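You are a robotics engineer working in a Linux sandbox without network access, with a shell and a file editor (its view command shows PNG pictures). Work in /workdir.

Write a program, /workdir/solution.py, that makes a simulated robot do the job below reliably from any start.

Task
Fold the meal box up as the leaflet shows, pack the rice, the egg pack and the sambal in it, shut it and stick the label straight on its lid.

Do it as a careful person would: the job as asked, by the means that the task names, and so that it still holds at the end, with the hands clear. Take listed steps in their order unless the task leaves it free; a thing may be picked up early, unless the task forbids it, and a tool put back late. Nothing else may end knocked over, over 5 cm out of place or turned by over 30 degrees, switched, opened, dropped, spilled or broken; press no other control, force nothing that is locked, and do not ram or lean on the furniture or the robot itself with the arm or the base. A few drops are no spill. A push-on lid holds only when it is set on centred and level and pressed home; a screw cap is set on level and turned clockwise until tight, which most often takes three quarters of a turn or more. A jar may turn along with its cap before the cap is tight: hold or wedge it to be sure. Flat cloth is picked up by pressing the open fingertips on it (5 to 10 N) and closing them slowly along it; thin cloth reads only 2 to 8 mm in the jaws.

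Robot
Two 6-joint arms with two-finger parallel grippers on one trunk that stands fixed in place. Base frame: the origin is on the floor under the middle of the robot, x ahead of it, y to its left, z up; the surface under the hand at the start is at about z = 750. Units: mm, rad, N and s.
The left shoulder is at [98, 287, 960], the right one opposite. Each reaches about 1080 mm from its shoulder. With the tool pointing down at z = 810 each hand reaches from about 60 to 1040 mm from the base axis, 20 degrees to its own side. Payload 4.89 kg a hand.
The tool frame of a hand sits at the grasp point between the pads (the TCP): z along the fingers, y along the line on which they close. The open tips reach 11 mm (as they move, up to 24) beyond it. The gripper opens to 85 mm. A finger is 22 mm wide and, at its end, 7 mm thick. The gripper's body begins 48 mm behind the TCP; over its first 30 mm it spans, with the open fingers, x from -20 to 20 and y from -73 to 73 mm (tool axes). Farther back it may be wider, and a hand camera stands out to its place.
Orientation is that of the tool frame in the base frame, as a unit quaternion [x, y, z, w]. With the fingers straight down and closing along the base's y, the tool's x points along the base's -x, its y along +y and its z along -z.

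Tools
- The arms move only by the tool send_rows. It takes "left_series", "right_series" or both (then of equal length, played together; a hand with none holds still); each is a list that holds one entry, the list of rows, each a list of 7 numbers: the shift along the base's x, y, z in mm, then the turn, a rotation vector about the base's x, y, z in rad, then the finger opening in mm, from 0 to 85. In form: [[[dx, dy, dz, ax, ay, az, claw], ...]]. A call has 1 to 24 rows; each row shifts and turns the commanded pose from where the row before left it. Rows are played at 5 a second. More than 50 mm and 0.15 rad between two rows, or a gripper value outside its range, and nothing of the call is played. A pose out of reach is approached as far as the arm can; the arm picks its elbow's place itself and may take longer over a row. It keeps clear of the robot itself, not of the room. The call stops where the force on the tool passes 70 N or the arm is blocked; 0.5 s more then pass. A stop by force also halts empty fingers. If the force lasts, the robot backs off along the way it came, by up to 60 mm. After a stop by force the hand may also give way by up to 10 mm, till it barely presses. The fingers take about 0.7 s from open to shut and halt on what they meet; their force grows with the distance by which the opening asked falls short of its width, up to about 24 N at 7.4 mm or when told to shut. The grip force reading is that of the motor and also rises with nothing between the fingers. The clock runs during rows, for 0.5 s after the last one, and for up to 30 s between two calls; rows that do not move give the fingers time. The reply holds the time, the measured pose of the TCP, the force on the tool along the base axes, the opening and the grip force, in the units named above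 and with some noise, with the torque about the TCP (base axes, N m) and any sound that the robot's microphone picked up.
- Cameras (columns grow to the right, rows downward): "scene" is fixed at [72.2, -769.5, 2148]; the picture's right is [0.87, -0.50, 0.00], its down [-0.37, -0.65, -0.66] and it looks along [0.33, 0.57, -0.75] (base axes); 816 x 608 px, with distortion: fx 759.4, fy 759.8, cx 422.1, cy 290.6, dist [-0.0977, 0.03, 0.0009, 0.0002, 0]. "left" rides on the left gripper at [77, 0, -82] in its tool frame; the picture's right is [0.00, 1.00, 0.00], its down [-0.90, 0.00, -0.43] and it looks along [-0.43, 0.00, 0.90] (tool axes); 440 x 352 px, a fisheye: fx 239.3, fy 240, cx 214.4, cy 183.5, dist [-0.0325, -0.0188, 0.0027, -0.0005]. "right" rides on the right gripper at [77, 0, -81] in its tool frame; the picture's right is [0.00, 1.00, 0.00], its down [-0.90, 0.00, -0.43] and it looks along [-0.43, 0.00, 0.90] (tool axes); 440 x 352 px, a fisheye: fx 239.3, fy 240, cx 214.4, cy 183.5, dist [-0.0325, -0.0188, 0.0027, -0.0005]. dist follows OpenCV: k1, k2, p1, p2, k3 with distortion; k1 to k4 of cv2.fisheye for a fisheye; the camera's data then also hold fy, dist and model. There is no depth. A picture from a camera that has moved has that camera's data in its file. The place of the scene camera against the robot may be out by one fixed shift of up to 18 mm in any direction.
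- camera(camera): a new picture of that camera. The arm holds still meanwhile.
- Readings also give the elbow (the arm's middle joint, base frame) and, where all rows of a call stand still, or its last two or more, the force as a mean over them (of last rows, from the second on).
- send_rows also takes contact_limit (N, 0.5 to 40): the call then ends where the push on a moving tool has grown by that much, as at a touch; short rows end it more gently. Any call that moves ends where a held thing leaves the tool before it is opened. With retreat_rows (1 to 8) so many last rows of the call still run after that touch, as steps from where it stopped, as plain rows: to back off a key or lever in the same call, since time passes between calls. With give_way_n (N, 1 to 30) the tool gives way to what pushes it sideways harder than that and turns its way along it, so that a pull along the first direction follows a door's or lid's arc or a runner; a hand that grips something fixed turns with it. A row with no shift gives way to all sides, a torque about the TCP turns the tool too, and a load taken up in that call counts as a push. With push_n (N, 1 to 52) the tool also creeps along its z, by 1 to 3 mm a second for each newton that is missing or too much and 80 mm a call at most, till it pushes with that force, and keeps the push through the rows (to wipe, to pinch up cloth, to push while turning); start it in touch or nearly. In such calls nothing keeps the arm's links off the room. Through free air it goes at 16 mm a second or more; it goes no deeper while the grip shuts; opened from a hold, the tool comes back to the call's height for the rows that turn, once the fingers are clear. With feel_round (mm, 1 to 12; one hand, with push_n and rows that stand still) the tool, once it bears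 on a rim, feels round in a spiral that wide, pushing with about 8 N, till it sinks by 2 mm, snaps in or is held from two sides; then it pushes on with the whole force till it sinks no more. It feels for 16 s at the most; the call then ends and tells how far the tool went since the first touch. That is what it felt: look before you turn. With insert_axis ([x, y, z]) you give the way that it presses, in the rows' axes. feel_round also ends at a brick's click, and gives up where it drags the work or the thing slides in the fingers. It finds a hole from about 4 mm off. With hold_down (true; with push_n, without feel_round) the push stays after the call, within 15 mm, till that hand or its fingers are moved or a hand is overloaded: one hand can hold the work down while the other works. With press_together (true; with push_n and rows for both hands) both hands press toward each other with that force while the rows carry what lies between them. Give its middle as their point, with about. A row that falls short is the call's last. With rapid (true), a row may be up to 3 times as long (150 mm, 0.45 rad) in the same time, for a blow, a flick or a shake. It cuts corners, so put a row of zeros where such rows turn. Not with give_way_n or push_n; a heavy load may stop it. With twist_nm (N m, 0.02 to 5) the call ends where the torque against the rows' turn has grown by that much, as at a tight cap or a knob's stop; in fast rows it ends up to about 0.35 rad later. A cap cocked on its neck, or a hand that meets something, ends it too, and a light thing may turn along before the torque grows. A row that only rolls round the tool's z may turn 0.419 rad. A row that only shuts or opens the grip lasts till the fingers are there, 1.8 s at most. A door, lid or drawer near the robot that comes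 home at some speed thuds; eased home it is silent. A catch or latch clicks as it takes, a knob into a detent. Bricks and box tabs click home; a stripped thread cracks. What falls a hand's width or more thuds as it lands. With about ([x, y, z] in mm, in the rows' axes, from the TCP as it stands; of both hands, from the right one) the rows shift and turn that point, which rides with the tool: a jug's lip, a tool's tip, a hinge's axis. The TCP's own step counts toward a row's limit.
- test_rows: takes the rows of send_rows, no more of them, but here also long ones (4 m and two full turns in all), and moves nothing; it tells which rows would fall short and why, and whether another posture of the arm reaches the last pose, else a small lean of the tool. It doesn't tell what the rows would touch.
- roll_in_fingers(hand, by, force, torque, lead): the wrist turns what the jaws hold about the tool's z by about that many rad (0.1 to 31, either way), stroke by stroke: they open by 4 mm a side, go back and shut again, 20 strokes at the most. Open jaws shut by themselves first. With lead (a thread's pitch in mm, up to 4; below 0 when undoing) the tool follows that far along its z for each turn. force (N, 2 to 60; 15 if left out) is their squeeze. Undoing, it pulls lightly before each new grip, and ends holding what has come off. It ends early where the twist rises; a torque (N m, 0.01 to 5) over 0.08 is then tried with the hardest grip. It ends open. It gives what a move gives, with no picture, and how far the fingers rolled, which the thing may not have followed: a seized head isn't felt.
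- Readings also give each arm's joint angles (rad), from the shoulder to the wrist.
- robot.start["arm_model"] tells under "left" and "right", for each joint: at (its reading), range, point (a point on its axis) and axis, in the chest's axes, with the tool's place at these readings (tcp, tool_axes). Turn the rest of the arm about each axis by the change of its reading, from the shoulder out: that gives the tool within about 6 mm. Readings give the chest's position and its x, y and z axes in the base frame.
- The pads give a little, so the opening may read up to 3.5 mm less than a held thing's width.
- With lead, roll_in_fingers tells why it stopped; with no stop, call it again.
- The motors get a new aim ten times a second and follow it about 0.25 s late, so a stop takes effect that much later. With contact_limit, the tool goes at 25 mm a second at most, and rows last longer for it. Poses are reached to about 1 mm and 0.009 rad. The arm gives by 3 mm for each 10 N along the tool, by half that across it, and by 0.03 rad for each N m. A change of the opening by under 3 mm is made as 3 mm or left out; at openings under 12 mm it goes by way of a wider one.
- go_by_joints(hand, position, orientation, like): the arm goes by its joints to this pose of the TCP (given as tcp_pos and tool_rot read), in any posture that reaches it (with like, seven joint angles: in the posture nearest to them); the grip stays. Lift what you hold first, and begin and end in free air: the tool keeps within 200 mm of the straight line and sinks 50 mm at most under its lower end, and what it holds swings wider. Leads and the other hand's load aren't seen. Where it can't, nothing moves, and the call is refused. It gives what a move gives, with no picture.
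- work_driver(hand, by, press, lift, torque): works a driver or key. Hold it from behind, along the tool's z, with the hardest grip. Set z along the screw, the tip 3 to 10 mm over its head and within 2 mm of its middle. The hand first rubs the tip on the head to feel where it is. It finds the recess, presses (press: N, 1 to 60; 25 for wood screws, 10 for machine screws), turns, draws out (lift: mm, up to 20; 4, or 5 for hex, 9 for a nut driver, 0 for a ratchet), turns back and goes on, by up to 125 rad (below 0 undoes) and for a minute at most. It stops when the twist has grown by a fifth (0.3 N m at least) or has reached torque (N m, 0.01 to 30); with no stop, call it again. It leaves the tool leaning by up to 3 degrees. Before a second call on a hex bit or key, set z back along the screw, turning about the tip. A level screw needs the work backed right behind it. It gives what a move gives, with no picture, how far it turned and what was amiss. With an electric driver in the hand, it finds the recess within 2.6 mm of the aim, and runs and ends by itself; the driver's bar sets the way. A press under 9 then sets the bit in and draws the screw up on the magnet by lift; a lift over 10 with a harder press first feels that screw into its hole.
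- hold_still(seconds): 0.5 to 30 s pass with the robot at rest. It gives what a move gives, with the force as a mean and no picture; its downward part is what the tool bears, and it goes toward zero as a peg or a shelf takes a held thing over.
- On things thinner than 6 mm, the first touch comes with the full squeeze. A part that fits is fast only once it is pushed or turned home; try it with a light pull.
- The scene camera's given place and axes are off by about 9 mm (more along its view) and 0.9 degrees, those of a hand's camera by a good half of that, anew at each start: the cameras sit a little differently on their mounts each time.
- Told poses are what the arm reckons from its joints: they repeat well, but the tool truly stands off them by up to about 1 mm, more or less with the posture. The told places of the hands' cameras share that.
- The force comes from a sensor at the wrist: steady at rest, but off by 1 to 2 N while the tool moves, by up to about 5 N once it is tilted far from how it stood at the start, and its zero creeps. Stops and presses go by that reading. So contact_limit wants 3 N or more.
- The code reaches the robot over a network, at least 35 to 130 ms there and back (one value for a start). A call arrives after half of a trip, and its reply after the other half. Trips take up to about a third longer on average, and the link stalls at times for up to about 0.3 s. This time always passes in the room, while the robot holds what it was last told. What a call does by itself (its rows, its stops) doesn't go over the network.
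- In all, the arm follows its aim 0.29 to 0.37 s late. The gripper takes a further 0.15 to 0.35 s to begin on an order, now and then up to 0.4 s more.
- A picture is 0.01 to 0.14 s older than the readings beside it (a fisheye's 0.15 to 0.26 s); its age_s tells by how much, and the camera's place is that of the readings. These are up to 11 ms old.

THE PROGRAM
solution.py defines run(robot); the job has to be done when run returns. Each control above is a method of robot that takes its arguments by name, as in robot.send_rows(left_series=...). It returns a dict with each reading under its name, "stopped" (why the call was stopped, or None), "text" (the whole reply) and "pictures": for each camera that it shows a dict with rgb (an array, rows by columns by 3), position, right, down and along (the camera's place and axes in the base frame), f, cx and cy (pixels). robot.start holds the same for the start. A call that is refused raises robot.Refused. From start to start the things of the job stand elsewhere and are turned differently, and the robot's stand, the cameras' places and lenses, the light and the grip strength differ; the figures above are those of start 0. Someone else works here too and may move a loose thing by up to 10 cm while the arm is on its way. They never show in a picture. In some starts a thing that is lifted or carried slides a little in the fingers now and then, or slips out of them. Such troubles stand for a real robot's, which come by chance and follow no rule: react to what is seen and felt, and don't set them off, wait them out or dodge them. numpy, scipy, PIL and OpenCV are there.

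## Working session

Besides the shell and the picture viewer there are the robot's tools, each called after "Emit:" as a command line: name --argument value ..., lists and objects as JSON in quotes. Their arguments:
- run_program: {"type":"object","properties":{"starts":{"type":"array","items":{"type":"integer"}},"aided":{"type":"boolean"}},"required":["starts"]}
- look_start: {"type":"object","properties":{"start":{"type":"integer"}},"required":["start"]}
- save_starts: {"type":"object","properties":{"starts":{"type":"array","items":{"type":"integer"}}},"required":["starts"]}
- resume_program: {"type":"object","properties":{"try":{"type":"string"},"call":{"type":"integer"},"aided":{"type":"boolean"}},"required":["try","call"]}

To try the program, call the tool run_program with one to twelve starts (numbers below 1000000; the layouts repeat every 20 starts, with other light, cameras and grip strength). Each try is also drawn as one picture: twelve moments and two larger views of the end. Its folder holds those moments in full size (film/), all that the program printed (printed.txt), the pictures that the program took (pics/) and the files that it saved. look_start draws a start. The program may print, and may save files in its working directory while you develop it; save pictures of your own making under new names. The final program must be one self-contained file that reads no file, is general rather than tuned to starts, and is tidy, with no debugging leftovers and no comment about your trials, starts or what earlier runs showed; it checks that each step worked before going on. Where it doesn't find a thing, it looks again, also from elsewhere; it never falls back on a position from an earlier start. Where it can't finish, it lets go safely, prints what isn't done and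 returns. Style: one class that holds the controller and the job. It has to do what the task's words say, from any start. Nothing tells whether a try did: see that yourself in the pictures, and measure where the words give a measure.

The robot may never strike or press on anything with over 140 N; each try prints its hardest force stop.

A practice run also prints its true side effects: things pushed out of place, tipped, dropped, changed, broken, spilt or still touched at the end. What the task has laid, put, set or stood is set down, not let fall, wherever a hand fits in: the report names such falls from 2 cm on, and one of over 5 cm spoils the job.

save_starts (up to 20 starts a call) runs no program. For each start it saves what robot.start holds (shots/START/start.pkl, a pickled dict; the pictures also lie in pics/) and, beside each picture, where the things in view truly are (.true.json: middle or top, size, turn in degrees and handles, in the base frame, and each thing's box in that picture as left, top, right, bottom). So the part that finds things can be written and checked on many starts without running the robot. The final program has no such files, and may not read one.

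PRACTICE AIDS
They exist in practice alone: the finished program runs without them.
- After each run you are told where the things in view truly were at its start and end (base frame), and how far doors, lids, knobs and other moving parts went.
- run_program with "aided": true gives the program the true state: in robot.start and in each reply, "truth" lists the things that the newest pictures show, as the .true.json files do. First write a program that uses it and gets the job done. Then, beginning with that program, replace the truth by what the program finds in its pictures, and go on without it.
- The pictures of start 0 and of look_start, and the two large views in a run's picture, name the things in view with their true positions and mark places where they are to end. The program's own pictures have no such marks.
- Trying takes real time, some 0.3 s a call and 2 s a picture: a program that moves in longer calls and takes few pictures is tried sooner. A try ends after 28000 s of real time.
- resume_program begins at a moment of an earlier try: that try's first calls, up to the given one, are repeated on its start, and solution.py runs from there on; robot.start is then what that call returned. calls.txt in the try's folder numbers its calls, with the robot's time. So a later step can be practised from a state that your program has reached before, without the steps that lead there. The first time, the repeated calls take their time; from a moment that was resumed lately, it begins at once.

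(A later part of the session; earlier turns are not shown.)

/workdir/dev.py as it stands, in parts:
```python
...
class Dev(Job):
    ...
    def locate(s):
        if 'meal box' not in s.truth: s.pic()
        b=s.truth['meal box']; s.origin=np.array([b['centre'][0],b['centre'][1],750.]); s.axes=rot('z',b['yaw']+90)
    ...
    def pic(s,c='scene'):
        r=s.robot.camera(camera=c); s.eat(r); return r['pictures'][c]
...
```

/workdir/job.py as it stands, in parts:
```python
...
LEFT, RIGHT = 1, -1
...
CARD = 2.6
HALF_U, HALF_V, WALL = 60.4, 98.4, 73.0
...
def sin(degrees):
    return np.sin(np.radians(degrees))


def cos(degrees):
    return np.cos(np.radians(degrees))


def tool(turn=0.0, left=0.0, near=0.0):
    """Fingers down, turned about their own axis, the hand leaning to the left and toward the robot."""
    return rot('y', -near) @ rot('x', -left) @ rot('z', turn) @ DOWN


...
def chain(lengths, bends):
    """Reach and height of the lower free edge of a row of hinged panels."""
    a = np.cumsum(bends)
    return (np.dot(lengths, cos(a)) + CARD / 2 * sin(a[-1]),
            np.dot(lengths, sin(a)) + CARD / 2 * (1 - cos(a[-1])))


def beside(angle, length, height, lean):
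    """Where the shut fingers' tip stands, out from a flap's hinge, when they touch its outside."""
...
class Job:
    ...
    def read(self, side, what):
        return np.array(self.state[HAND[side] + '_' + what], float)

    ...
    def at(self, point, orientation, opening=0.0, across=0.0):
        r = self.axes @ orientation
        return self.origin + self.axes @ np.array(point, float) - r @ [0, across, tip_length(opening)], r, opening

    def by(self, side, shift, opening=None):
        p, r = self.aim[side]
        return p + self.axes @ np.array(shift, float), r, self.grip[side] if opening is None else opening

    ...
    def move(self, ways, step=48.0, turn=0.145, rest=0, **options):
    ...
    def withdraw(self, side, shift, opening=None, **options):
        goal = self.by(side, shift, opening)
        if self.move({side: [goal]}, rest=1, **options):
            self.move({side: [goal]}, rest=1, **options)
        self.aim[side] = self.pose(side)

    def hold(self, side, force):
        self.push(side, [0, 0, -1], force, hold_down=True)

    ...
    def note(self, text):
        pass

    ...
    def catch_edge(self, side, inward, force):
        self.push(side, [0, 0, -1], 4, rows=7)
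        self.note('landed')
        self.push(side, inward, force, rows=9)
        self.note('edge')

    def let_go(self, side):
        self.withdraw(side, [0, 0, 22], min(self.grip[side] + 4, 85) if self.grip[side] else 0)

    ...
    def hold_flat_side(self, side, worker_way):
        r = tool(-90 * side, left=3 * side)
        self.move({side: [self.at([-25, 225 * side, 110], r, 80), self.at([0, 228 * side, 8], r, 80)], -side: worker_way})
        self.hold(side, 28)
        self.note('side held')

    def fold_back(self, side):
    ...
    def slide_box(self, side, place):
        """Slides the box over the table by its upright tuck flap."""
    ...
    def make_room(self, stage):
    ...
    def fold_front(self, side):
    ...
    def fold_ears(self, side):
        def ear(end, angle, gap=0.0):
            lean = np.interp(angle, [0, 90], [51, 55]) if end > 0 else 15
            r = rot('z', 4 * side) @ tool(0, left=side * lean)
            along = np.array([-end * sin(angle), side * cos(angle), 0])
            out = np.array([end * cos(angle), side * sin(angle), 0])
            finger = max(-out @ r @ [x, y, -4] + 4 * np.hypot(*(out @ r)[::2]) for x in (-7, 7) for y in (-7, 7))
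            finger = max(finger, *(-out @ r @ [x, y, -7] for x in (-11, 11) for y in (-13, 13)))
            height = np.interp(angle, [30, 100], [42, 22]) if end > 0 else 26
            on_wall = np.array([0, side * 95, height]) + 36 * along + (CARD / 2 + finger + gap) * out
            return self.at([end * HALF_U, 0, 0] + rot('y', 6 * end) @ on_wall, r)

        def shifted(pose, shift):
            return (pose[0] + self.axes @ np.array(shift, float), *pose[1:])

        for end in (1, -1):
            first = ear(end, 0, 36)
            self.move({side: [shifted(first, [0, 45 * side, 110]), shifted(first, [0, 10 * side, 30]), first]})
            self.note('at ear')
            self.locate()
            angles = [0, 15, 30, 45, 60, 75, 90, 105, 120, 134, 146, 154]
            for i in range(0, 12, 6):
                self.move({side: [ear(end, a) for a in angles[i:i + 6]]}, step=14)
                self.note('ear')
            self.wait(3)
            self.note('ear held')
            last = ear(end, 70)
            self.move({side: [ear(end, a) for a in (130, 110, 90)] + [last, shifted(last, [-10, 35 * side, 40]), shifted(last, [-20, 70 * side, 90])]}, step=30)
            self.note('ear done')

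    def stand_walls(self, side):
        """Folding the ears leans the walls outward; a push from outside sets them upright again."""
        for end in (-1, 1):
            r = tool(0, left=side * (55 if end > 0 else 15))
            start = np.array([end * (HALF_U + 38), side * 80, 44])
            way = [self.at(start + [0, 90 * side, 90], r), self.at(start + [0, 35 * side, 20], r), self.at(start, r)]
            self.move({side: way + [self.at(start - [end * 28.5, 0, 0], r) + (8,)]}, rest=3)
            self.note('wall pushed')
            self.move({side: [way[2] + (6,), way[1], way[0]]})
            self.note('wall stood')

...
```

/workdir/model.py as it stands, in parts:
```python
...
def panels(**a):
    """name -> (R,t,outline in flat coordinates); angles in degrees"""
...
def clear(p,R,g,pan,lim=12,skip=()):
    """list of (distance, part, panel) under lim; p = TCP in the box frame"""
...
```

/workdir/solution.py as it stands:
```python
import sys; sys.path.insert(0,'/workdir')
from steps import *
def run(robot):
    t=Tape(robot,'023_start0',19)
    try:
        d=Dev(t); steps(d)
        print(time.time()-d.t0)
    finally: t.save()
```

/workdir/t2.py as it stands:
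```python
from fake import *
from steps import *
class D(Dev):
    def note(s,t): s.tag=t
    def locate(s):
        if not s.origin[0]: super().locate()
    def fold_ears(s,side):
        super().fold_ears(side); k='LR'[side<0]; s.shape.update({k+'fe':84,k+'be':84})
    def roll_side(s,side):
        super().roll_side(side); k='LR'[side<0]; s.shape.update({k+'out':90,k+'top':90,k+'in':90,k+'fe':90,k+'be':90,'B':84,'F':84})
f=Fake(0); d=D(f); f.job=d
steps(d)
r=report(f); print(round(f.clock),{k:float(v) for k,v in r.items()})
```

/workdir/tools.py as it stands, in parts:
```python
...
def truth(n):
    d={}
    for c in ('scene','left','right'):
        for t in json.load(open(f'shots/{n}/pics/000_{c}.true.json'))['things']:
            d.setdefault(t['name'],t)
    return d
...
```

```bash
cd /workdir; ls runs; ls runs/029_start0 runs/029_start0/pics | head -60; cat runs/029_start0/printed.txt | head -80
```

```text
002_start0
003_start0
004_start0
005_start0
006_start0
007_start0
008_start0
009_start0
010_start0
011_start0
012_start0
013_start0
014_start0
015_start0
016_start0
017_start0
018_start0
019_start0
020_start0
021_start0
022_start0
023_start0
024_start0
025_start0
026_start0
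027_start0
028_start0
029_start0
runs/029_start0:
calls.txt
film
film.png
pics
printed.txt
solution.py
tape.pkl

runs/029_start0/pics:
033_scene.json
033_scene.png
044_scene.json
044_scene.png
063_scene.json
063_scene.png
082_scene.json
082_scene.png
096_scene.json
096_scene.png
back #19 t=43.4 |l [1.3 203.6 2.3] F[-4. -3.1 27.3] w86 |r [6.7 -30.2 80.8] F[0.7 -0.5 1.6] w0 | lid=8 B=125 Rwing=1
back #20 t=45.3 |r [2.1 14.1 46.2] F[8.3 -8.5 29.9] w0 | B=144 Lbe=-10
back held #21 t=49.9 |r [-3.6 14.5 37. ] F[0.1 -5.2 13.6] w0 | B=152 Lbe=-42 Rbe=-42
back done #23 t=55.1 |r [132.1 -183.7 145.3] F[0.1 0.6 0.1] w0 | Lbe=-17 Rbe=-17 lid=4
     >> ['stopped in row 2 (left hand): the held thing left the tool; the commanded pose is now the measured one']
tuck held #29 t=64.1 |l [-28. 203.2 155.9] F[0.2 -0.2 1.1] w85 |r [101. -0.8 213.4] F[0.1 0.5 -0.1] w3 | lid=4 B=77
slid #30 t=65.5 |l [-45.1 224.8 155.9] F[0.2 -0.1 1.3] w85 | box[-1.3 -0.1 1. ] yaw-0 tilt0
slid #32 t=69.5 |r [102.5 -191.6 283.6] F[0. 0.3 0.1] w60 | box[-2.3 -0.1 0. ] yaw-0 tilt0
base held #35 t=75.1 |l [-20.7 -0.1 7.4] F[-3.4 -1.1 31. ] w32 |r [-147.4 -23.1 2.6] F[-0.1 0.7 -0.5] w0 | 
landed #36 t=77.2 |r [-148. -23.1 0. ] F[0.3 -0.3 4.6] w0 | 
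edge #37 t=79.7 |r [-137.9 -22.5 -0.1] F[-9.8 0.6 4.3] w0 | 
front lift #38 t=83.7 |l [-20.1 -0.1 7.5] F[-1.4 -1.5 30.6] w32 |r [-113.2 -22.9 53.6] F[-8.5 -0.5 3.6] w0 | F=48
front lifted #39 t=84.8 |r [-143.6 -22.5 40.7] F[0.1 0.8 0. ] w0 | F=19
side held #42 t=90.6 |l [0.2 204.8 2.7] F[-2.6 -3.5 26.8] w85 |r [-147.7 49.3 7.6] F[-0.7 -0.1 -0.9] w0 | 
front #43 t=92.9 |r [-85.3 49.3 56.1] F[-3.6 -0.1 -0.2] w0 | F=77 box[3. 0. 0.] yaw1 tilt0
front #44 t=95.2 |l [-0. 205.3 2.5] F[-1.1 -1. 25.8] w85 |r [-20. 49.7 33.3] F[-13.4 -5.4 24.8] w0 | F=142 Lfe=-8 Rfe=-8 box[2. 1. 0.] yaw0 tilt0
front held #45 t=99.8 |r [-17.2 49.5 28.9] F[-3.8 -1.9 14.1] w0 | F=149 Lfe=-29 Rfe=-29 box[2. 1. 0.] yaw0 tilt0
front done #47 t=104.9 |r [-100. -200. 129.7] F[0. 0.3 0. ] w0 | Lfe=-11 Rfe=-11 box[2. 1. 1.] yaw0 tilt0
     >> ['stopped in row 16 (right hand): the force on the tool passed its limit at 70 N (the readings are from after the stop); the commanded pose is now the measured one']
at ear #49 t=108.8 |l [0.4 205.7 4.6] F[-2.3 -0.1 11.4] w81 |r [121.2 -157.6 68.3] F[-2.1 1. 5.4] w0 | box[2. 1. 1.] yaw0 tilt0
ear #50 t=111.8 |l [-1.4 204.7 4.3] F[-1.5 -0.4 9.8] w82 |r [28.2 -112.1 22.4] F[-0.5 -1.1 0.8] w0 | Rbe=-18 box[-11.9 5.2 1. ] yaw-3 tilt0
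ear #51 t=113.7 |r [35.8 -67.1 22.1] F[-0.3 -0.9 1.3] w0 | B=78 box[-11.9 5.2 1. ] yaw-3 tilt0
ear held #52 t=118.2 | box[-11.9 5.2 1. ] yaw-3 tilt0
ear done #53 t=121.0 |r [29.9 -210.7 112.5] F[-0. -0.6 0.6] w0 | box[-12.9 5.2 1. ] yaw-3 tilt0
at ear #54 t=123.1 |r [-119.8 -131.2 16.5] F[-0. -0.8 1.4] w0 | F=85 box[-12.9 5.2 1. ] yaw-3 tilt0
ear #55 t=125.2 |l [1.1 199.8 4.3] F[-1.3 0.3 9.7] w82 |r [-29.6 -111.8 22.5] F[-0.8 -1.8 0.5] w0 | Rfe=72
ear #56 t=127.3 |r [-36.8 -67.5 22.1] F[1. -1.1 1.6] w0 | Rfe=152 F=78
ear held #57 t=132.1 | 
ear done #58 t=134.8 |r [-31.5 -209.9 112.9] F[0.4 -0.5 1.1] w0 | Rfe=88
side held #61 t=144.2 |l [0.3 200.1 125.3] F[-0.3 -0.7 0.9] w85 |r [-0.2 -205.5 3. ] F[-2.4 0.3 28.5] w84 | 
at ear #63 t=148.1 |l [118.9 130.6 16.9] F[-1. -0.2 3.2] w0 |r [0.1 -205.3 2.2] F[-2.1 1. 27. ] w86 | 
ear #64 t=150.6 |l [29.1 112. 22.4] F[0.3 0.6 2.3] w0 | Lbe=73
ear #65 t=152.7 |l [36. 66.9 22.3] F[-1.5 0.4 3.6] w0 | Lbe=150 B=75
ear held #66 t=157.2 | 
ear done #67 t=160.7 |l [30.6 209.7 113.1] F[-0.9 -0.9 3. ] w0 | Lbe=86
at ear #68 t=162.8 |l [-120.2 131. 16.3] F[-0.9 -0.4 2.7] w0 | 
ear #69 t=165.3 |l [-28.8 110.7 22.9] F[-1. 0.9 3.3] w0 | Lfe=73
ear #70 t=167.3 |l [-36.3 66.8 22.6] F[-0.4 0.5 3.1] w0 | Lfe=152
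ear held #71 t=171.8 | 
ear done #72 t=175.5 |l [-30.2 209.3 112.1] F[-1.3 -0.8 3.3] w0 | Lfe=88
313.21485018730164
```

View /workdir/start0/pics/000_scene.png

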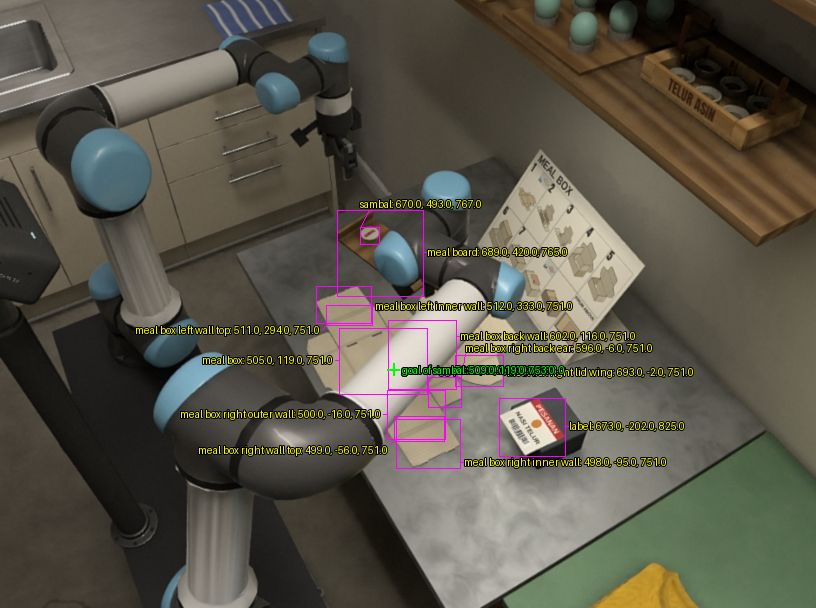

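View /workdir/runs/002_start0/pics/033_right.png

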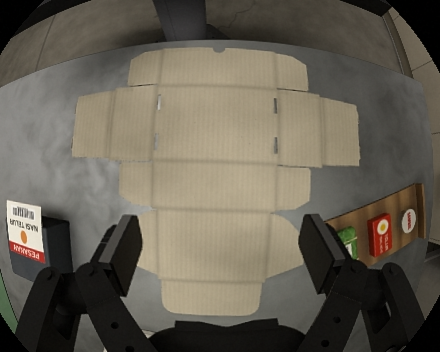

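```bash
cd /workdir; cp job.py job_029.py; python - <<'E'
s=open('job.py').read()
i=s.index('    def stand_walls'); 
s=s[:i]+'''    def hold_inside(self, side, worker_way):
        r = tool(-45 * side, left=8 * side, near=5)
        self.move({side: [self.at([-25, 150 * side, 130], r), self.at([-15, 40 * side, 110], r), self.at([-3, 28 * side, 6], r)], -side: worker_way})
        self.hold(side, 28)
        self.note('held')

    def roll_side(self, side):
        start = np.array([0, side * (247.5 + 14), 0])
        self.hold_inside(-side, [self.at(start + [0, 0, 130], tool()), self.at(start + [0, 0, 2.5], tool())])
        self.locate()
        self.catch_edge(side, [0, -side, 0], 12)
        way = [self.by(side, [0, -side * 77 * (1 - cos(a)), 75 * sin(a)]) for a in (2, *range(5, 58, 4))]
        self.move({side: way})
        self.note('side lift')
        self.withdraw(side, [0, 42 * side, -10])
        self.note('side lifted')
        self.locate()

        def kink(outer, slope):
            return np.array([HALF_V, 0]) + chain([WALL, 6.9], [outer, np.interp(slope - outer, [0, 60, 110, 180], [0, 8, 17, 90])])

        def pusher(outer, slope, lead=0.0):
            s, z = kink(outer, slope) + beside(slope, 69.3, 69.3 * sin(slope) - 20, 22)
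            return self.at([0, side * (s - lead), max(z, 5)], tool(0, left=22 * side))

        def roller(outer, slope, opening, radius=50):
            lean = np.interp(slope, [100, 180, 240], [22, 10, 0])
            along, out = np.array([cos(slope), sin(slope)]), np.array([sin(slope), -cos(slope)])
            stand_off = max(3.3, 6 * sin(slope + lean) + 3.7 * cos(slope + lean) + 3.3 * sin(slope + lean))
            s, z = kink(outer, slope) + radius * along + (CARD / 2 + stand_off) * out
            r = tool(0, left=lean * side, near=np.interp(slope, [100, 180], [0, 5]))
            return self.at(np.array([0, side * s, z]) + 3.3 * r[:, 2], r, opening, across=-side * (opening / 2 + 3.5))

        self.move({side: [pusher(0, 20, -10)]})
        for way in ([pusher(*p) for p in ((0, 20, 3), (0, 27, 3), (1, 35, 3), (3, 45, 2), (5, 57, 1), (8, 70))],
                    [roller(12, 85, 0, 57), roller(15, 96, 20, 56), roller(18, 107, 40, 55), roller(22, 118, 58, 54)],
                    [roller(28, 129, 58, 53), roller(35, 139, 58, 52), roller(45, 151, 58, 51), roller(55, 163, 58)],
                    [roller(64, 173, 58), roller(72, 182, 58), roller(79, 190, 58), roller(84, 198, 58)],
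                    [roller(85, 207, 55), roller(86, 216, 50)], [roller(87, 226, 44), roller(87, 236, 38)],
                    [roller(88, 246, 30), roller(89, 256, 22)], [roller(90, 264, 15), roller(90, 270, 9.5)]):
            self.move({side: way}, step=14)
            self.note('roll')
        self.move({side: [self.by(side, [0, 0, 0], 0)]}, rest=3)
        self.note('pinched')
        self.move({side: [self.by(side, [0, 0, 0], 36)]}, rest=3)
        self.note('opened')
        self.move({side: [self.by(side, [0, 0, 70]), self.by(side, [-20, 60 * side, 120])]})
        self.note('rolled')
'''
s=s.replace('''            self.move({side: [shifted(first, [0, 45 * side, 110]), shifted(first, [0, 10 * side, 30]), first]})
''','''            self.move({side: [shifted(first, [0, 45 * side, 110]), shifted(first, [0, 10 * side, 30 if end > 0 else 70]), first]})
''')
s=s.replace("shifted(last, [-20, 70 * side, 90])]","shifted(last, [-20, 70 * side, 100])]")
open('job.py','w').write(s)
E
cat > steps.py <<'E'
from dev import *
def steps(d):
        d.move({RIGHT:[d.at([60,-120,330],tool())],LEFT:[d.at([0,200,300],tool(-30))]}); d.pic()
        d.fold_back(RIGHT); d.pic()
        d.let_go(LEFT); d.move({LEFT:[d.by(LEFT,[-30,0,130])]})
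        d.locate(); p=d.make_room('walls'); print(p); d.slide_box(RIGHT,p); d.pic(); d.locate()
        d.fold_front(RIGHT); d.pic()
        d.fold_ears(RIGHT)
        d.let_go(LEFT); d.hold_flat_side(RIGHT,[d.by(LEFT,[0,0,100])]); d.pic()
        d.fold_ears(LEFT); d.pic()
        d.let_go(RIGHT)
        print(d.make_room('left'))
        d.roll_side(LEFT); d.pic()
E
python t2.py
```

```text
[510.  60. -10.]
[530.  50.   0.]
186 {(28, 'back done', 'r', 'foll+/tuck'): 1.0, (28, 'back done', 'r', 'link+/tuck'): 4.4, (28, 'back done', 'r', 'link-/tuck'): 5.4, (29, 'tuck held', 'r', 'foll+/tuck'): -0.4, (29, 'tuck held', 'r', 'link+/tuck'): 4.1, (29, 'tuck held', 'r', 'link-/tuck'): 5.9, (54, 'at ear', 'r', 'link+/Rfe'): 2.8, (54, 'at ear', 'r', 'foll+/Rfe'): 0.0, (54, 'at ear', 'r', 'foll-/Rfe'): 4.7, (54, 'at ear', 'r', 'coup+/Rfe'): 5.2, (68, 'at ear', 'l', 'link-/Lfe'): 2.8, (68, 'at ear', 'l', 'foll-/Lfe'): 0.0, (68, 'at ear', 'l', 'foll+/Lfe'): 4.7, (68, 'at ear', 'l', 'coup-/Lfe'): 5.2, (87, 'roll', 'l', 'link+/Lfe'): 4.7, (88, 'roll', 'l', 'link+/Lfe'): 1.5, (88, 'roll', 'l', 'foll+/Lfe'): 3.6, (88, 'roll', 'l', 'foll+/Lbe'): 5.2, (88, 'roll', 'l', 'link+/Lbe'): 5.6, (89, 'roll', 'l', 'foll+/Lfe'): -1.1, (89, 'roll', 'l', 'link+/Lfe'): 0.1, (89, 'roll', 'l', 'foll+/Lbe'): 4.1, (89, 'roll', 'l', 'link-/Lfe'): 4.6, (89, 'roll', 'l', 'link+/Lbe'): 5.9}
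```

```bash
cd /workdir; cat >> t2.py <<'E'
import sys
if len(sys.argv)>1:
  for L in f.log:
    if L['n'] in map(int,sys.argv[1:]):
        p=L['B'].T@(L['p']-L['o']); R=L['B'].T@L['R']
        print(L['n'],L['h'][0],p+R[:,2]*24,[(float(a),b,c) for a,b,c in model.clear(p,R,L['g'],model.panels(**L['shape']),8)[:3]])
E
python t2.py 54 | tail -22
```

```text
[510.  60. -10.]
[530.  50.   0.]
186 {(28, 'back done', 'r', 'foll+/tuck'): 1.0, (28, 'back done', 'r', 'link+/tuck'): 4.4, (28, 'back done', 'r', 'link-/tuck'): 5.4, (29, 'tuck held', 'r', 'foll+/tuck'): -0.4, (29, 'tuck held', 'r', 'link+/tuck'): 4.1, (29, 'tuck held', 'r', 'link-/tuck'): 5.9, (54, 'at ear', 'r', 'link+/Rfe'): 2.8, (54, 'at ear', 'r', 'foll+/Rfe'): 0.0, (54, 'at ear', 'r', 'foll-/Rfe'): 4.7, (54, 'at ear', 'r', 'coup+/Rfe'): 5.2, (68, 'at ear', 'l', 'link-/Lfe'): 2.8, (68, 'at ear', 'l', 'foll-/Lfe'): 0.0, (68, 'at ear', 'l', 'foll+/Lfe'): 4.7, (68, 'at ear', 'l', 'coup-/Lfe'): 5.2, (87, 'roll', 'l', 'link+/Lfe'): 4.7, (88, 'roll', 'l', 'link+/Lfe'): 1.5, (88, 'roll', 'l', 'foll+/Lfe'): 3.6, (88, 'roll', 'l', 'foll+/Lbe'): 5.2, (88, 'roll', 'l', 'link+/Lbe'): 5.6, (89, 'roll', 'l', 'foll+/Lfe'): -1.1, (89, 'roll', 'l', 'link+/Lfe'): 0.1, (89, 'roll', 'l', 'foll+/Lbe'): 4.1, (89, 'roll', 'l', 'link-/Lfe'): 4.6, (89, 'roll', 'l', 'link+/Lbe'): 5.9}
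54 r [ -99.9 -131.    22. ] []
54 r [ -88.  -131.    23.2] [(2.9, 'link+', 'Rfe'), (7.0, 'foll+', 'Rfe'), (7.7, 'coup+', 'Rfe')]
54 r [ -76.1 -131.    24.5] [(-1.2, 'back+', 'Rfe'), (-0.8, 'pad+', 'Rfe'), (0.0, 'foll+', 'Rfe')]
54 r [ -68.5 -133.7   25.3] [(-1.2, 'back+', 'Rfe'), (-1.1, 'back-', 'Rfe'), (-1.0, 'pad+', 'Rfe')]
54 r [ -59.4 -134.4   26.3] [(-1.3, 'back-', 'Rfe'), (-1.3, 'pad+', 'Rfe'), (-1.3, 'pad-', 'Rfe')]
54 r [ -49.5 -132.2   27.3] [(-0.3, 'back-', 'Rfe'), (-0.2, 'pad-', 'Rfe'), (0.4, 'pad+', 'Rfe')]
54 r [ -40.  -126.7   28.3] [(6.2, 'link+', 'Rfe')]
54 r [ -32.1 -117.8   29.1] []
```

```bash
cd /workdir; sed -i 's/^f=Fake(0)/import os; f=Fake(int(os.environ.get("N",0)))/' t2.py; sed -i "s/^r=report(f); print(round(f.clock),.*/r=report(f,geo=not os.environ.get('NOGEO'),lim=3); print(round(f.clock),{k:float(v) for k,v in r.items()})/" t2.py; for n in 0 2 4 5 6 7; do echo $n; N=$n NOGEO=1 python t2.py; done; python - <<'E'
import tools
for n in range(20):
    T=tools.truth(n); b=T['meal box']; print(n,b['centre'][:2],b['yaw']+90, T.get('label',{}).get('centre'))
E
```

```text
0
[510.  60. -10.]
[530.  50.   0.]
186 {}
2
[521.  90.  10.]
None
187 {}
4
[544.  50.   0.]
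None
186 {}
5
[580.  50.   0.]
None
186 {(8, 'back lift', 'r', 'reach'): -211.0, (8, 'back lift', 'r', 'limit2'): 0.0, (8, 'back lift', 'r', 'sing'): 0.02, (9, 'back lifted', 'r', 'reach'): -24.0, (9, 'back lifted', 'r', 'limit2'): 0.0, (9, 'back lifted', 'r', 'sing'): 0.02, (10, 'edge again', 'r', 'reach'): -18.0, (10, 'edge again', 'r', 'limit2'): 0.0, (10, 'edge again', 'r', 'sing'): 0.02, (15, 'back lifted 2', 'r', 'sing'): 0.02, (15, 'back lifted 2', 'r', 'limit2'): 0.0, (15, 'back lifted 2', 'r', 'reach'): -57.0}
6
[517.  20.  25.]
None
186 {}
7
[521. -70.  25.]
None
187 {}
0 [505.0, 119.0] -2.0 [673.0, -202.0, 825.0]
1 [425.0, -20.0] -14.0 [609.0, -349.0, 825.0]
2 [476.0, -19.0] -11.0 [625.0, -317.0, 825.0]
3 [642.0, 77.0] -29.0 [739.0, -235.0, 825.0]
4 [539.0, 93.0] 5.0 [629.0, -336.0, 825.0]
5 [585.0, 34.0] 13.0 [692.0, -321.0, 825.0]
6 [422.0, 36.0] 3.0 [501.0, -329.0, 825.0]
7 [376.0, -76.0] 4.0 [530.0, -462.0, 825.0]
8 [515.0, 74.0] 0.0 [596.0, -317.0, 825.0]
9 [561.0, -30.0] 16.0 [641.0, -390.0, 825.0]
10 [488.0, 66.0] -19.0 [631.0, -290.0, 825.0]
11 [505.0, -77.0] -37.0 [624.0, -431.0, 825.0]
12 [535.0, 25.0] -10.0 [678.0, -277.0, 825.0]
13 [404.0, 126.0] -7.0 [600.0, -230.0, 825.0]
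14 [546.0, -25.0] 27.0 [680.0, -339.0, 825.0]
15 [546.0, 10.0] 8.0 [631.0, -329.0, 825.0]
16 [612.0, -19.0] -31.0 [622.0, -443.0, 825.0]
17 [429.0, 26.0] 5.0 [613.0, -328.0, 825.0]
18 [601.0, -41.0] 1.0 [636.0, -407.0, 825.0]
19 [464.0, -44.0] 36.0 [548.0, -435.0, 825.0]
```

```bash
cd /workdir; sed -i "s/Tape(robot,'023_start0',19)/Tape(robot)/" solution.py
```

```text
(no output)
```

Emit:
run_program --starts '[0,4]' --aided true

```text
start 0: the program ran to its end; ended at 212 s after 95 calls; force stops 0; side effects: meal is still touched; picture: runs/030_start0/film.png
truly, at the start (base frame, mm): meal box middle [505.0, 119.0, 751.0], turned -92.0 degrees; rice middle [712.0, 333.0, 768.0], turned 15.0 degrees; meal box inside top [509.0, 119.0, 753.0], turned -92.0 degrees; egg pack middle [690.0, 415.0, 768.0], turned 15.0 degrees; sambal middle [670.0, 493.0, 767.0], turned 15.0 degrees; label middle [673.0, -202.0, 825.0], turned -94.0 degrees; meal box right back ear middle [596.0, -6.0, 751.0], turned to 0.0 degrees (shut 90.0, open 0.0); meal box right outer wall middle [500.0, -16.0, 751.0], turned to -0.0 degrees (shut 90.0, open 0.0); meal box right wall top middle [499.0, -56.0, 751.0], turned to 0.0 degrees (shut 90.0, open 0.0); meal box right inner wall middle [498.0, -95.0, 751.0], turned to 0.0 degrees (shut 90.0, open 0.0); meal board middle [689.0, 420.0, 765.0], turned 15.0 degrees; meal box right lid wing middle [693.0, -2.0, 751.0], turned to 0.0 degrees (shut 90.0, open 0.0); meal box left inner wall middle [512.0, 333.0, 751.0], turned to 0.0 degrees (shut 90.0, open 0.0); meal box back wall middle [602.0, 116.0, 751.0], turned to -0.0 degrees (shut 90.0, open 0.0); meal box right front ear middle [405.0, 0.0, 751.0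], turned to -0.0 degrees (shut 90.0, open 0.0); meal box left wall top middle [511.0, 294.0, 751.0], turned to 0.0 degrees (shut 90.0, open 0.0)
truly, at the end (base frame, mm): meal box middle [455.0, 74.0, 751.0], turned -99.0 degrees; rice middle [712.0, 333.0, 768.0], turned 15.0 degrees; meal box inside top [459.0, 73.0, 753.0], turned -99.0 degrees; egg pack middle [690.0, 415.0, 768.0], turned 15.0 degrees; sambal middle [670.0, 493.0, 767.0], turned 15.0 degrees; label middle [673.0, -202.0, 825.0], turned -94.0 degrees; meal box front wall middle [384.0, 84.0, 786.0], turned to 71.0 degrees (shut 90.0, open 0.0); meal box back wall middle [520.0, 64.0, 788.0], turned to 81.8 degrees (shut 90.0, open 0.0); meal box right outer wall middle [435.0, -60.0, 752.0], turned to 0.0 degrees (shut 90.0, open 0.0); meal box left lid wing middle [549.0, 175.0, 882.0], turned to 0.4 degrees (shut 90.0, open 0.0); meal box right back ear middle [500.0, -57.0, 786.0], turned to 2.3 degrees (shut 90.0, open 0.0); meal box right front ear middle [360.0, -35.0, 783.0], turned to -12.5 degrees (shut 90.0, open 0.0); meal box lid middle [532.0, 62.0, 882.0], turned to 1.7 degrees (shut 90.0, open 0.0); meal box right wall top middle [429.0, -99.0, 752.0], turned to -0.3 degrees (shut 90.0, open 0.0); meal box left inner wall middle [486.0, 273.0, 779.0], turned to 48.6 degrees (shut 90.0, open 0.0); meal box left front ear middle [397.0, 205.0, 783.0], turned to -12.4 degrees (shut 90.0, open 0.0)
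truly, parts that move: meal box right back ear turns from 90 (shut) to 0 (open) degrees: 0 at the start, -44.9 to 25.4 on the way, 2.3 at the end; meal box right outer wall turns from 90 (shut) to 0 (open) degrees: -0 at the start, -10.8 to 0.5 on the way, 0 at the end; meal box right wall top turns from 90 (shut) to 0 (open) degrees: 0 at the start, -0.3 to 6 on the way, -0.3 at the end; meal box right inner wall turns from 90 (shut) to 0 (open) degrees: 0 at the start, 0 to 1.9 on the way, 0.2 at the end; meal box right lid wing turns from 90 (shut) to 0 (open) degrees: 0 at the start, 0 to 10.8 on the way, 1.3 at the end; meal box left inner wall turns from 90 (shut) to 0 (open) degrees: 0 at the start, 0 to 94.7 on the way, 48.6 at the end; meal box back wall turns from 90 (shut) to 0 (open) degrees: -0 at the start, -0 to 153.1 on the way, 81.8 at the end; meal box right front ear turns from 90 (shut) to 0 (open) degrees: -0 at the start, -30.6 to 0.5 on the way, -12.5 at the end
held #57 t=133.6 | 
ear done #58 t=136.2 |r [-55.5 -190. 129.5] F[0.2 0.4 0.4] w0 | 
     >> ['stopped in row 2 (left hand): the held thing left the tool; the commanded pose is now the measured one']
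side held #62 t=144.4 |l [0.8 224.9 123.6] F[-0.1 -0.5 0.5] w84 |r [-0.3 -226.7 -0.1] F[-3.1 -3. 28.5] w86 | Rin=0 Rtop=-0
at ear #64 t=148.8 |l [113. 131.3 37.1] F[-0.9 -0.4 3.7] w0 | 
ear #65 t=152.2 |l [32.5 116.3 36.5] F[4.7 8.4 10. ] w0 |r [-0.5 -226.4 0.2] F[-3.5 -1.4 28.3] w85 | Lbe=22 Rtop=2 Lout=-10 Ltop=6 Lin=2 Rbe=2 box[-12.1 -1.4 7. ] yaw3 tilt2
ear #66 t=154.8 |l [36.1 68.1 25.8] F[-0.9 -0.2 3.7] w0 |r [0.2 -226.9 -0.3] F[-1.8 -4.7 30.4] w85 | Lbe=3 Rtop=-0 B=92 Lout=0 Ltop=1 box[-28. -3.9 0. ] yaw7 tilt0
ear held #67 t=158.4 |r [0.1 -226.9 -1.5] F[-1.7 -4.5 28.8] w87 | box[-28. -3.9 1. ] yaw7 tilt0
ear done #68 t=161.1 |l [12.4 185.3 134.8] F[-1.1 -0.8 3.4] w0 |r [0.4 -226.3 -1.5] F[-1.3 -2.8 28.3] w87 | box[-29.9 -4.4 0. ] yaw7 tilt0
at ear #69 t=163.6 |l [-112.3 131.5 22. ] F[-0.2 -0.3 1. ] w0 | box[-29.9 -4.4 0. ] yaw7 tilt0
ear #70 t=165.9 |l [-32.4 117.9 29.6] F[-0.4 -0.4 1.4] w0 |r [3. -224. -1.3] F[-1.7 -2. 28.1] w87 | 
ear #71 t=167.8 |l [-33.9 69.8 30.1] F[-0.4 -0.5 0.9] w0 | F=71 B=86
ear held #72 t=171.4 | 
ear done #73 t=174.0 |l [-55.3 191.3 129.5] F[-0.6 -0.5 0.7] w0 | 
     >> ['stopped in row 2 (right hand): the held thing left the tool; the commanded pose is now the measured one']
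[530.  50.   0.]
held #78 t=181.5 |l [-1.1 261.6 4.1] F[0.2 -0.3 0.7] w0 |r [-2.6 -28.2 3.9] F[-3.9 -5.2 29. ] w0 | 
landed #79 t=183.6 |l [-1. 261.6 -0.4] F[0. -0.2 5.2] w0 | 
edge #80 t=186.2 |l [-0.7 254.6 -0.1] F[0.8 12. 4.4] w0 | 
side lift #81 t=189.9 |l [-0.4 216.9 61.4] F[2.3 2. 1.7] w0 | Lin=49 Ltop=14
side lifted #82 t=191.0 |l [-1.7 257.3 50.7] F[-0.5 -0.8 0.1] w0 | Lin=20 Ltop=-0
roll #84 t=194.7 |l [0.5 209.1 57.2] F[-0.4 0.6 0. ] w0 | Lin=54 B=82 Ltop=15 Lout=3
roll #85 t=196.4 |l [0.7 181.3 68.3] F[-0.6 0.3 1.7] w58 | Lin=57 Ltop=4
roll #86 t=198.4 |l [1.3 128.7 76.4] F[0.1 0.6 0.4] w58 | Lin=95 Ltop=11
roll #87 t=200.0 |l [1.7 88.5 63. ] F[-0.2 -1.7 0.4] w58 | Lout=0 Ltop=-0
roll #88 t=201.2 |l [1.1 86.5 49.9] F[0.3 -0.5 -0.3] w50 | 
roll #89 t=203.0 |l [1.9 88.5 37.1] F[-0.4 -1. 0.3] w38 | 
roll #90 t=204.8 |l [1. 91.6 26.7] F[0.3 -0.7 0.3] w22 | Lin=49
roll #91 t=205.9 |l [1.6 96.1 22.5] F[0.5 -1. 0. ] w10 | 
pinched #92 t=207.8 | 
opened #93 t=209.8 | 
rolled #94 t=212.2 |l [-18.7 155.3 143.6] F[0.3 -1. -0.3] w36 | 
537.0852613449097

start 4: the program ran to its end; ended at 219 s after 95 calls; force stops 0; side effects: meal is still touched; picture: runs/030_start4/film.png
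truly, at the start (base frame, mm): meal box middle [539.0, 93.0, 751.0], turned -85.0 degrees; rice middle [567.0, 423.0, 768.0], turned -104.0 degrees; meal box inside top [543.0, 94.0, 753.0], turned -85.0 degrees; egg pack middle [650.0, 401.0, 768.0], turned -104.0 degrees; sambal middle [727.0, 381.0, 767.0], turned -104.0 degrees; label middle [629.0, -336.0, 825.0], turned -57.0 degrees; meal box right inner wall middle [556.0, -120.0, 751.0], turned to 0.0 degrees (shut 90.0, open 0.0); meal box right wall top middle [553.0, -81.0, 751.0], turned to 0.0 degrees (shut 90.0, open 0.0); meal box right outer wall middle [550.0, -41.0, 751.0], turned to -0.0 degrees (shut 90.0, open 0.0); meal box right front ear middle [454.0, -36.0, 751.0], turned to -0.0 degrees (shut 90.0, open 0.0); meal box right back ear middle [644.0, -21.0, 751.0], turned to 0.0 degrees (shut 90.0, open 0.0); label feeder middle [660.0, -316.0, 787.0], turned -57.0 degrees; meal board middle [654.0, 400.0, 765.0], turned -104.0 degrees; meal box right lid wing middle [740.0, -5.0, 751.0], turned to 0.0 degrees (shut 90.0, open 0.0); meal box front wall middle [443.0, 86.0, 751.0], turned to 0.0 degrees (shut 90.0, open 0.0); meal box back wall middle [636.0, 101.0, 751.0], turned to -0.0 degrees (shut 90.0, open 0.0)
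truly, at the end (base frame, mm): meal box middle [474.0, 54.0, 751.0], turned -89.0 degrees; rice middle [567.0, 423.0, 768.0], turned -104.0 degrees; meal box inside top [478.0, 54.0, 753.0], turned -89.0 degrees; egg pack middle [650.0, 401.0, 768.0], turned -104.0 degrees; sambal middle [727.0, 381.0, 767.0], turned -104.0 degrees; label middle [629.0, -336.0, 825.0], turned -57.0 degrees; meal box back wall middle [539.0, 55.0, 788.0], turned to 82.5 degrees (shut 90.0, open 0.0); meal box front wall middle [377.0, 52.0, 752.0], turned to 0.2 degrees (shut 90.0, open 0.0); meal box right outer wall middle [476.0, -81.0, 752.0], turned to 0.0 degrees (shut 90.0, open 0.0); meal box left lid wing middle [547.0, 169.0, 883.0], turned to 0.4 degrees (shut 90.0, open 0.0); meal box right back ear middle [540.0, -67.0, 786.0], turned to 1.8 degrees (shut 90.0, open 0.0); meal box right front ear middle [381.0, -70.0, 752.0], turned to 0.9 degrees (shut 90.0, open 0.0); meal box lid middle [549.0, 55.0, 883.0], turned to 3.1 degrees (shut 90.0, open 0.0); meal box left inner wall middle [471.0, 255.0, 780.0], turned to 49.9 degrees (shut 90.0, open 0.0); meal box right wall top middle [477.0, -121.0, 752.0], turned to -0.2 degrees (shut 90.0, open 0.0); meal box right lid wing middle [550.0, -59.0, 883.0], turned to 1.3 degrees (shut 90.0, open 0.0)
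truly, parts that move: meal box right inner wall turns from 90 (shut) to 0 (open) degrees: 0 at the start, 0 to 1.7 on the way, 0.2 at the end; meal box right wall top turns from 90 (shut) to 0 (open) degrees: 0 at the start, -0.2 to 6.8 on the way, -0.2 at the end; meal box right outer wall turns from 90 (shut) to 0 (open) degrees: -0 at the start, -11.6 to 0.2 on the way, 0 at the end; meal box right front ear turns from 90 (shut) to 0 (open) degrees: -0 at the start, -0 to 1 on the way, 0.9 at the end; meal box right back ear turns from 90 (shut) to 0 (open) degrees: 0 at the start, -39.9 to 21.4 on the way, 1.8 at the end; meal box right lid wing turns from 90 (shut) to 0 (open) degrees: 0 at the start, 0 to 10.7 on the way, 1.3 at the end; meal box front wall turns from 90 (shut) to 0 (open) degrees: 0 at the start, 0 to 0.2 on the way, 0.2 at the end; meal box back wall turns from 90 (shut) to 0 (open) degrees: -0 at the start, -0 to 151.7 on the way, 82.5 at the end
1] w88 | 
ear done #58 t=142.3 |r [-54.9 -191.3 128. ] F[0.9 -0.8 0.2] w0 | 
     >> ['stopped in row 2 (left hand): the held thing left the tool; the commanded pose is now the measured one']
side held #62 t=152.0 |l [3.6 224.7 124.4] F[-0.3 0.2 -0.6] w84 |r [-0.2 -227. -0.3] F[-3.1 0.1 26.9] w86 | Rin=0 Rtop=-0
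at ear #64 t=155.9 |l [113.2 131. 37.3] F[1.8 -1.7 1.4] w0 | 
ear #65 t=158.2 |l [32.5 115.9 36.5] F[7.2 8.1 7.6] w0 |r [-0.7 -228.3 -0.5] F[-3.5 -4.5 27. ] w86 | Lbe=22 Rtop=2 Lout=-11 Ltop=7 Lin=1 B=118 box[-12.8 -2.4 7. ] yaw3 tilt2
ear #66 t=160.2 |l [36.2 67.7 25.3] F[1.7 -1.6 1.3] w0 | Lbe=3 Rtop=-0 B=93 Lout=0 Ltop=1 box[-28.6 -5. 1. ] yaw6 tilt0
ear held #67 t=163.8 | box[-28.6 -5. 1. ] yaw6 tilt0
ear done #68 t=166.4 |l [12.6 184.7 134.4] F[1.3 -2.1 1.4] w0 |r [0.2 -227.1 -1. ] F[-2.2 -2. 27.7] w86 | Rfe=1 box[-31.7 -4.3 0. ] yaw7 tilt0
at ear #69 t=169.6 |l [-112.6 130.7 20.8] F[0.2 0.3 -0.2] w0 |r [0. -227.1 -1.2] F[-2.7 0.2 28.4] w86 | box[-30.7 -4.2 0. ] yaw7 tilt0
ear #70 t=171.7 |l [-32.3 117.3 29.3] F[0.5 0.1 -0.4] w0 |r [3.3 -225. -1.2] F[-2.3 0.6 28.3] w86 | 
ear #71 t=173.7 |l [-33.9 69.1 29.6] F[0.4 0.1 0.2] w0 | B=85
ear held #72 t=177.3 | 
ear done #73 t=180.7 |l [-54.5 190.6 129.3] F[0.5 -0.2 -0.1] w0 | 
     >> ['stopped in row 2 (right hand): the held thing left the tool; the commanded pose is now the measured one']
[534.  50.   0.]
held #78 t=188.4 |l [-0.2 260.8 3. ] F[-0.5 0. -0.2] w0 |r [-2.8 -27.8 4. ] F[-5.1 -4.6 29. ] w0 | 
landed #79 t=190.6 |l [-0.4 260.5 -0.3] F[-0.7 -0.3 4.3] w0 | 
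edge #80 t=193.1 |l [-0.2 254.4 -0.2] F[-1.4 10.4 4.4] w0 | 
side lift #81 t=196.8 |l [-0. 216.5 61.7] F[0.3 3. 0.1] w0 | Lin=48 Ltop=15
side lifted #82 t=198.0 |l [-0.7 258. 51.8] F[-0.6 -0.5 -0.4] w0 | Lin=20 Ltop=-0
roll #84 t=201.6 |l [0.4 209. 56.6] F[0.1 0.9 -0.9] w0 | Lin=54 B=83 Ltop=15 Lout=3
roll #85 t=203.4 |l [0.4 181.1 67.5] F[0.5 -0.1 0.1] w58 | Lin=58 Ltop=3 Lout=1
roll #86 t=205.3 |l [1.5 128.7 75.6] F[-0.3 1.1 -0.1] w58 | Lin=95 Lout=2 Ltop=11
roll #87 t=206.8 |l [0.9 88.9 62.3] F[-0.1 0. 1.2] w58 | Lout=0 Ltop=-0 Lin=50
roll #88 t=207.9 |l [0.6 86.5 48.9] F[0.1 0.2 0. ] w50 | 
roll #89 t=209.7 |l [0.7 88.7 36.5] F[-0. -0.1 0.1] w38 | 
roll #90 t=211.6 |l [0.6 91.6 25.8] F[-0.3 -0.2 0.5] w22 | 
roll #91 t=213.3 |l [0.7 95.6 21.7] F[0.1 -0.3 0.3] w10 | 
pinched #92 t=215.3 | 
opened #93 t=217.4 | 
rolled #94 t=218.9 |l [-19.3 155.4 143.4] F[0.1 -0.7 0.4] w36 |r [-2.3 -27.6 4. ] F[-3.3 -4.2 28.2] w0 | 
539.0238091945648
```

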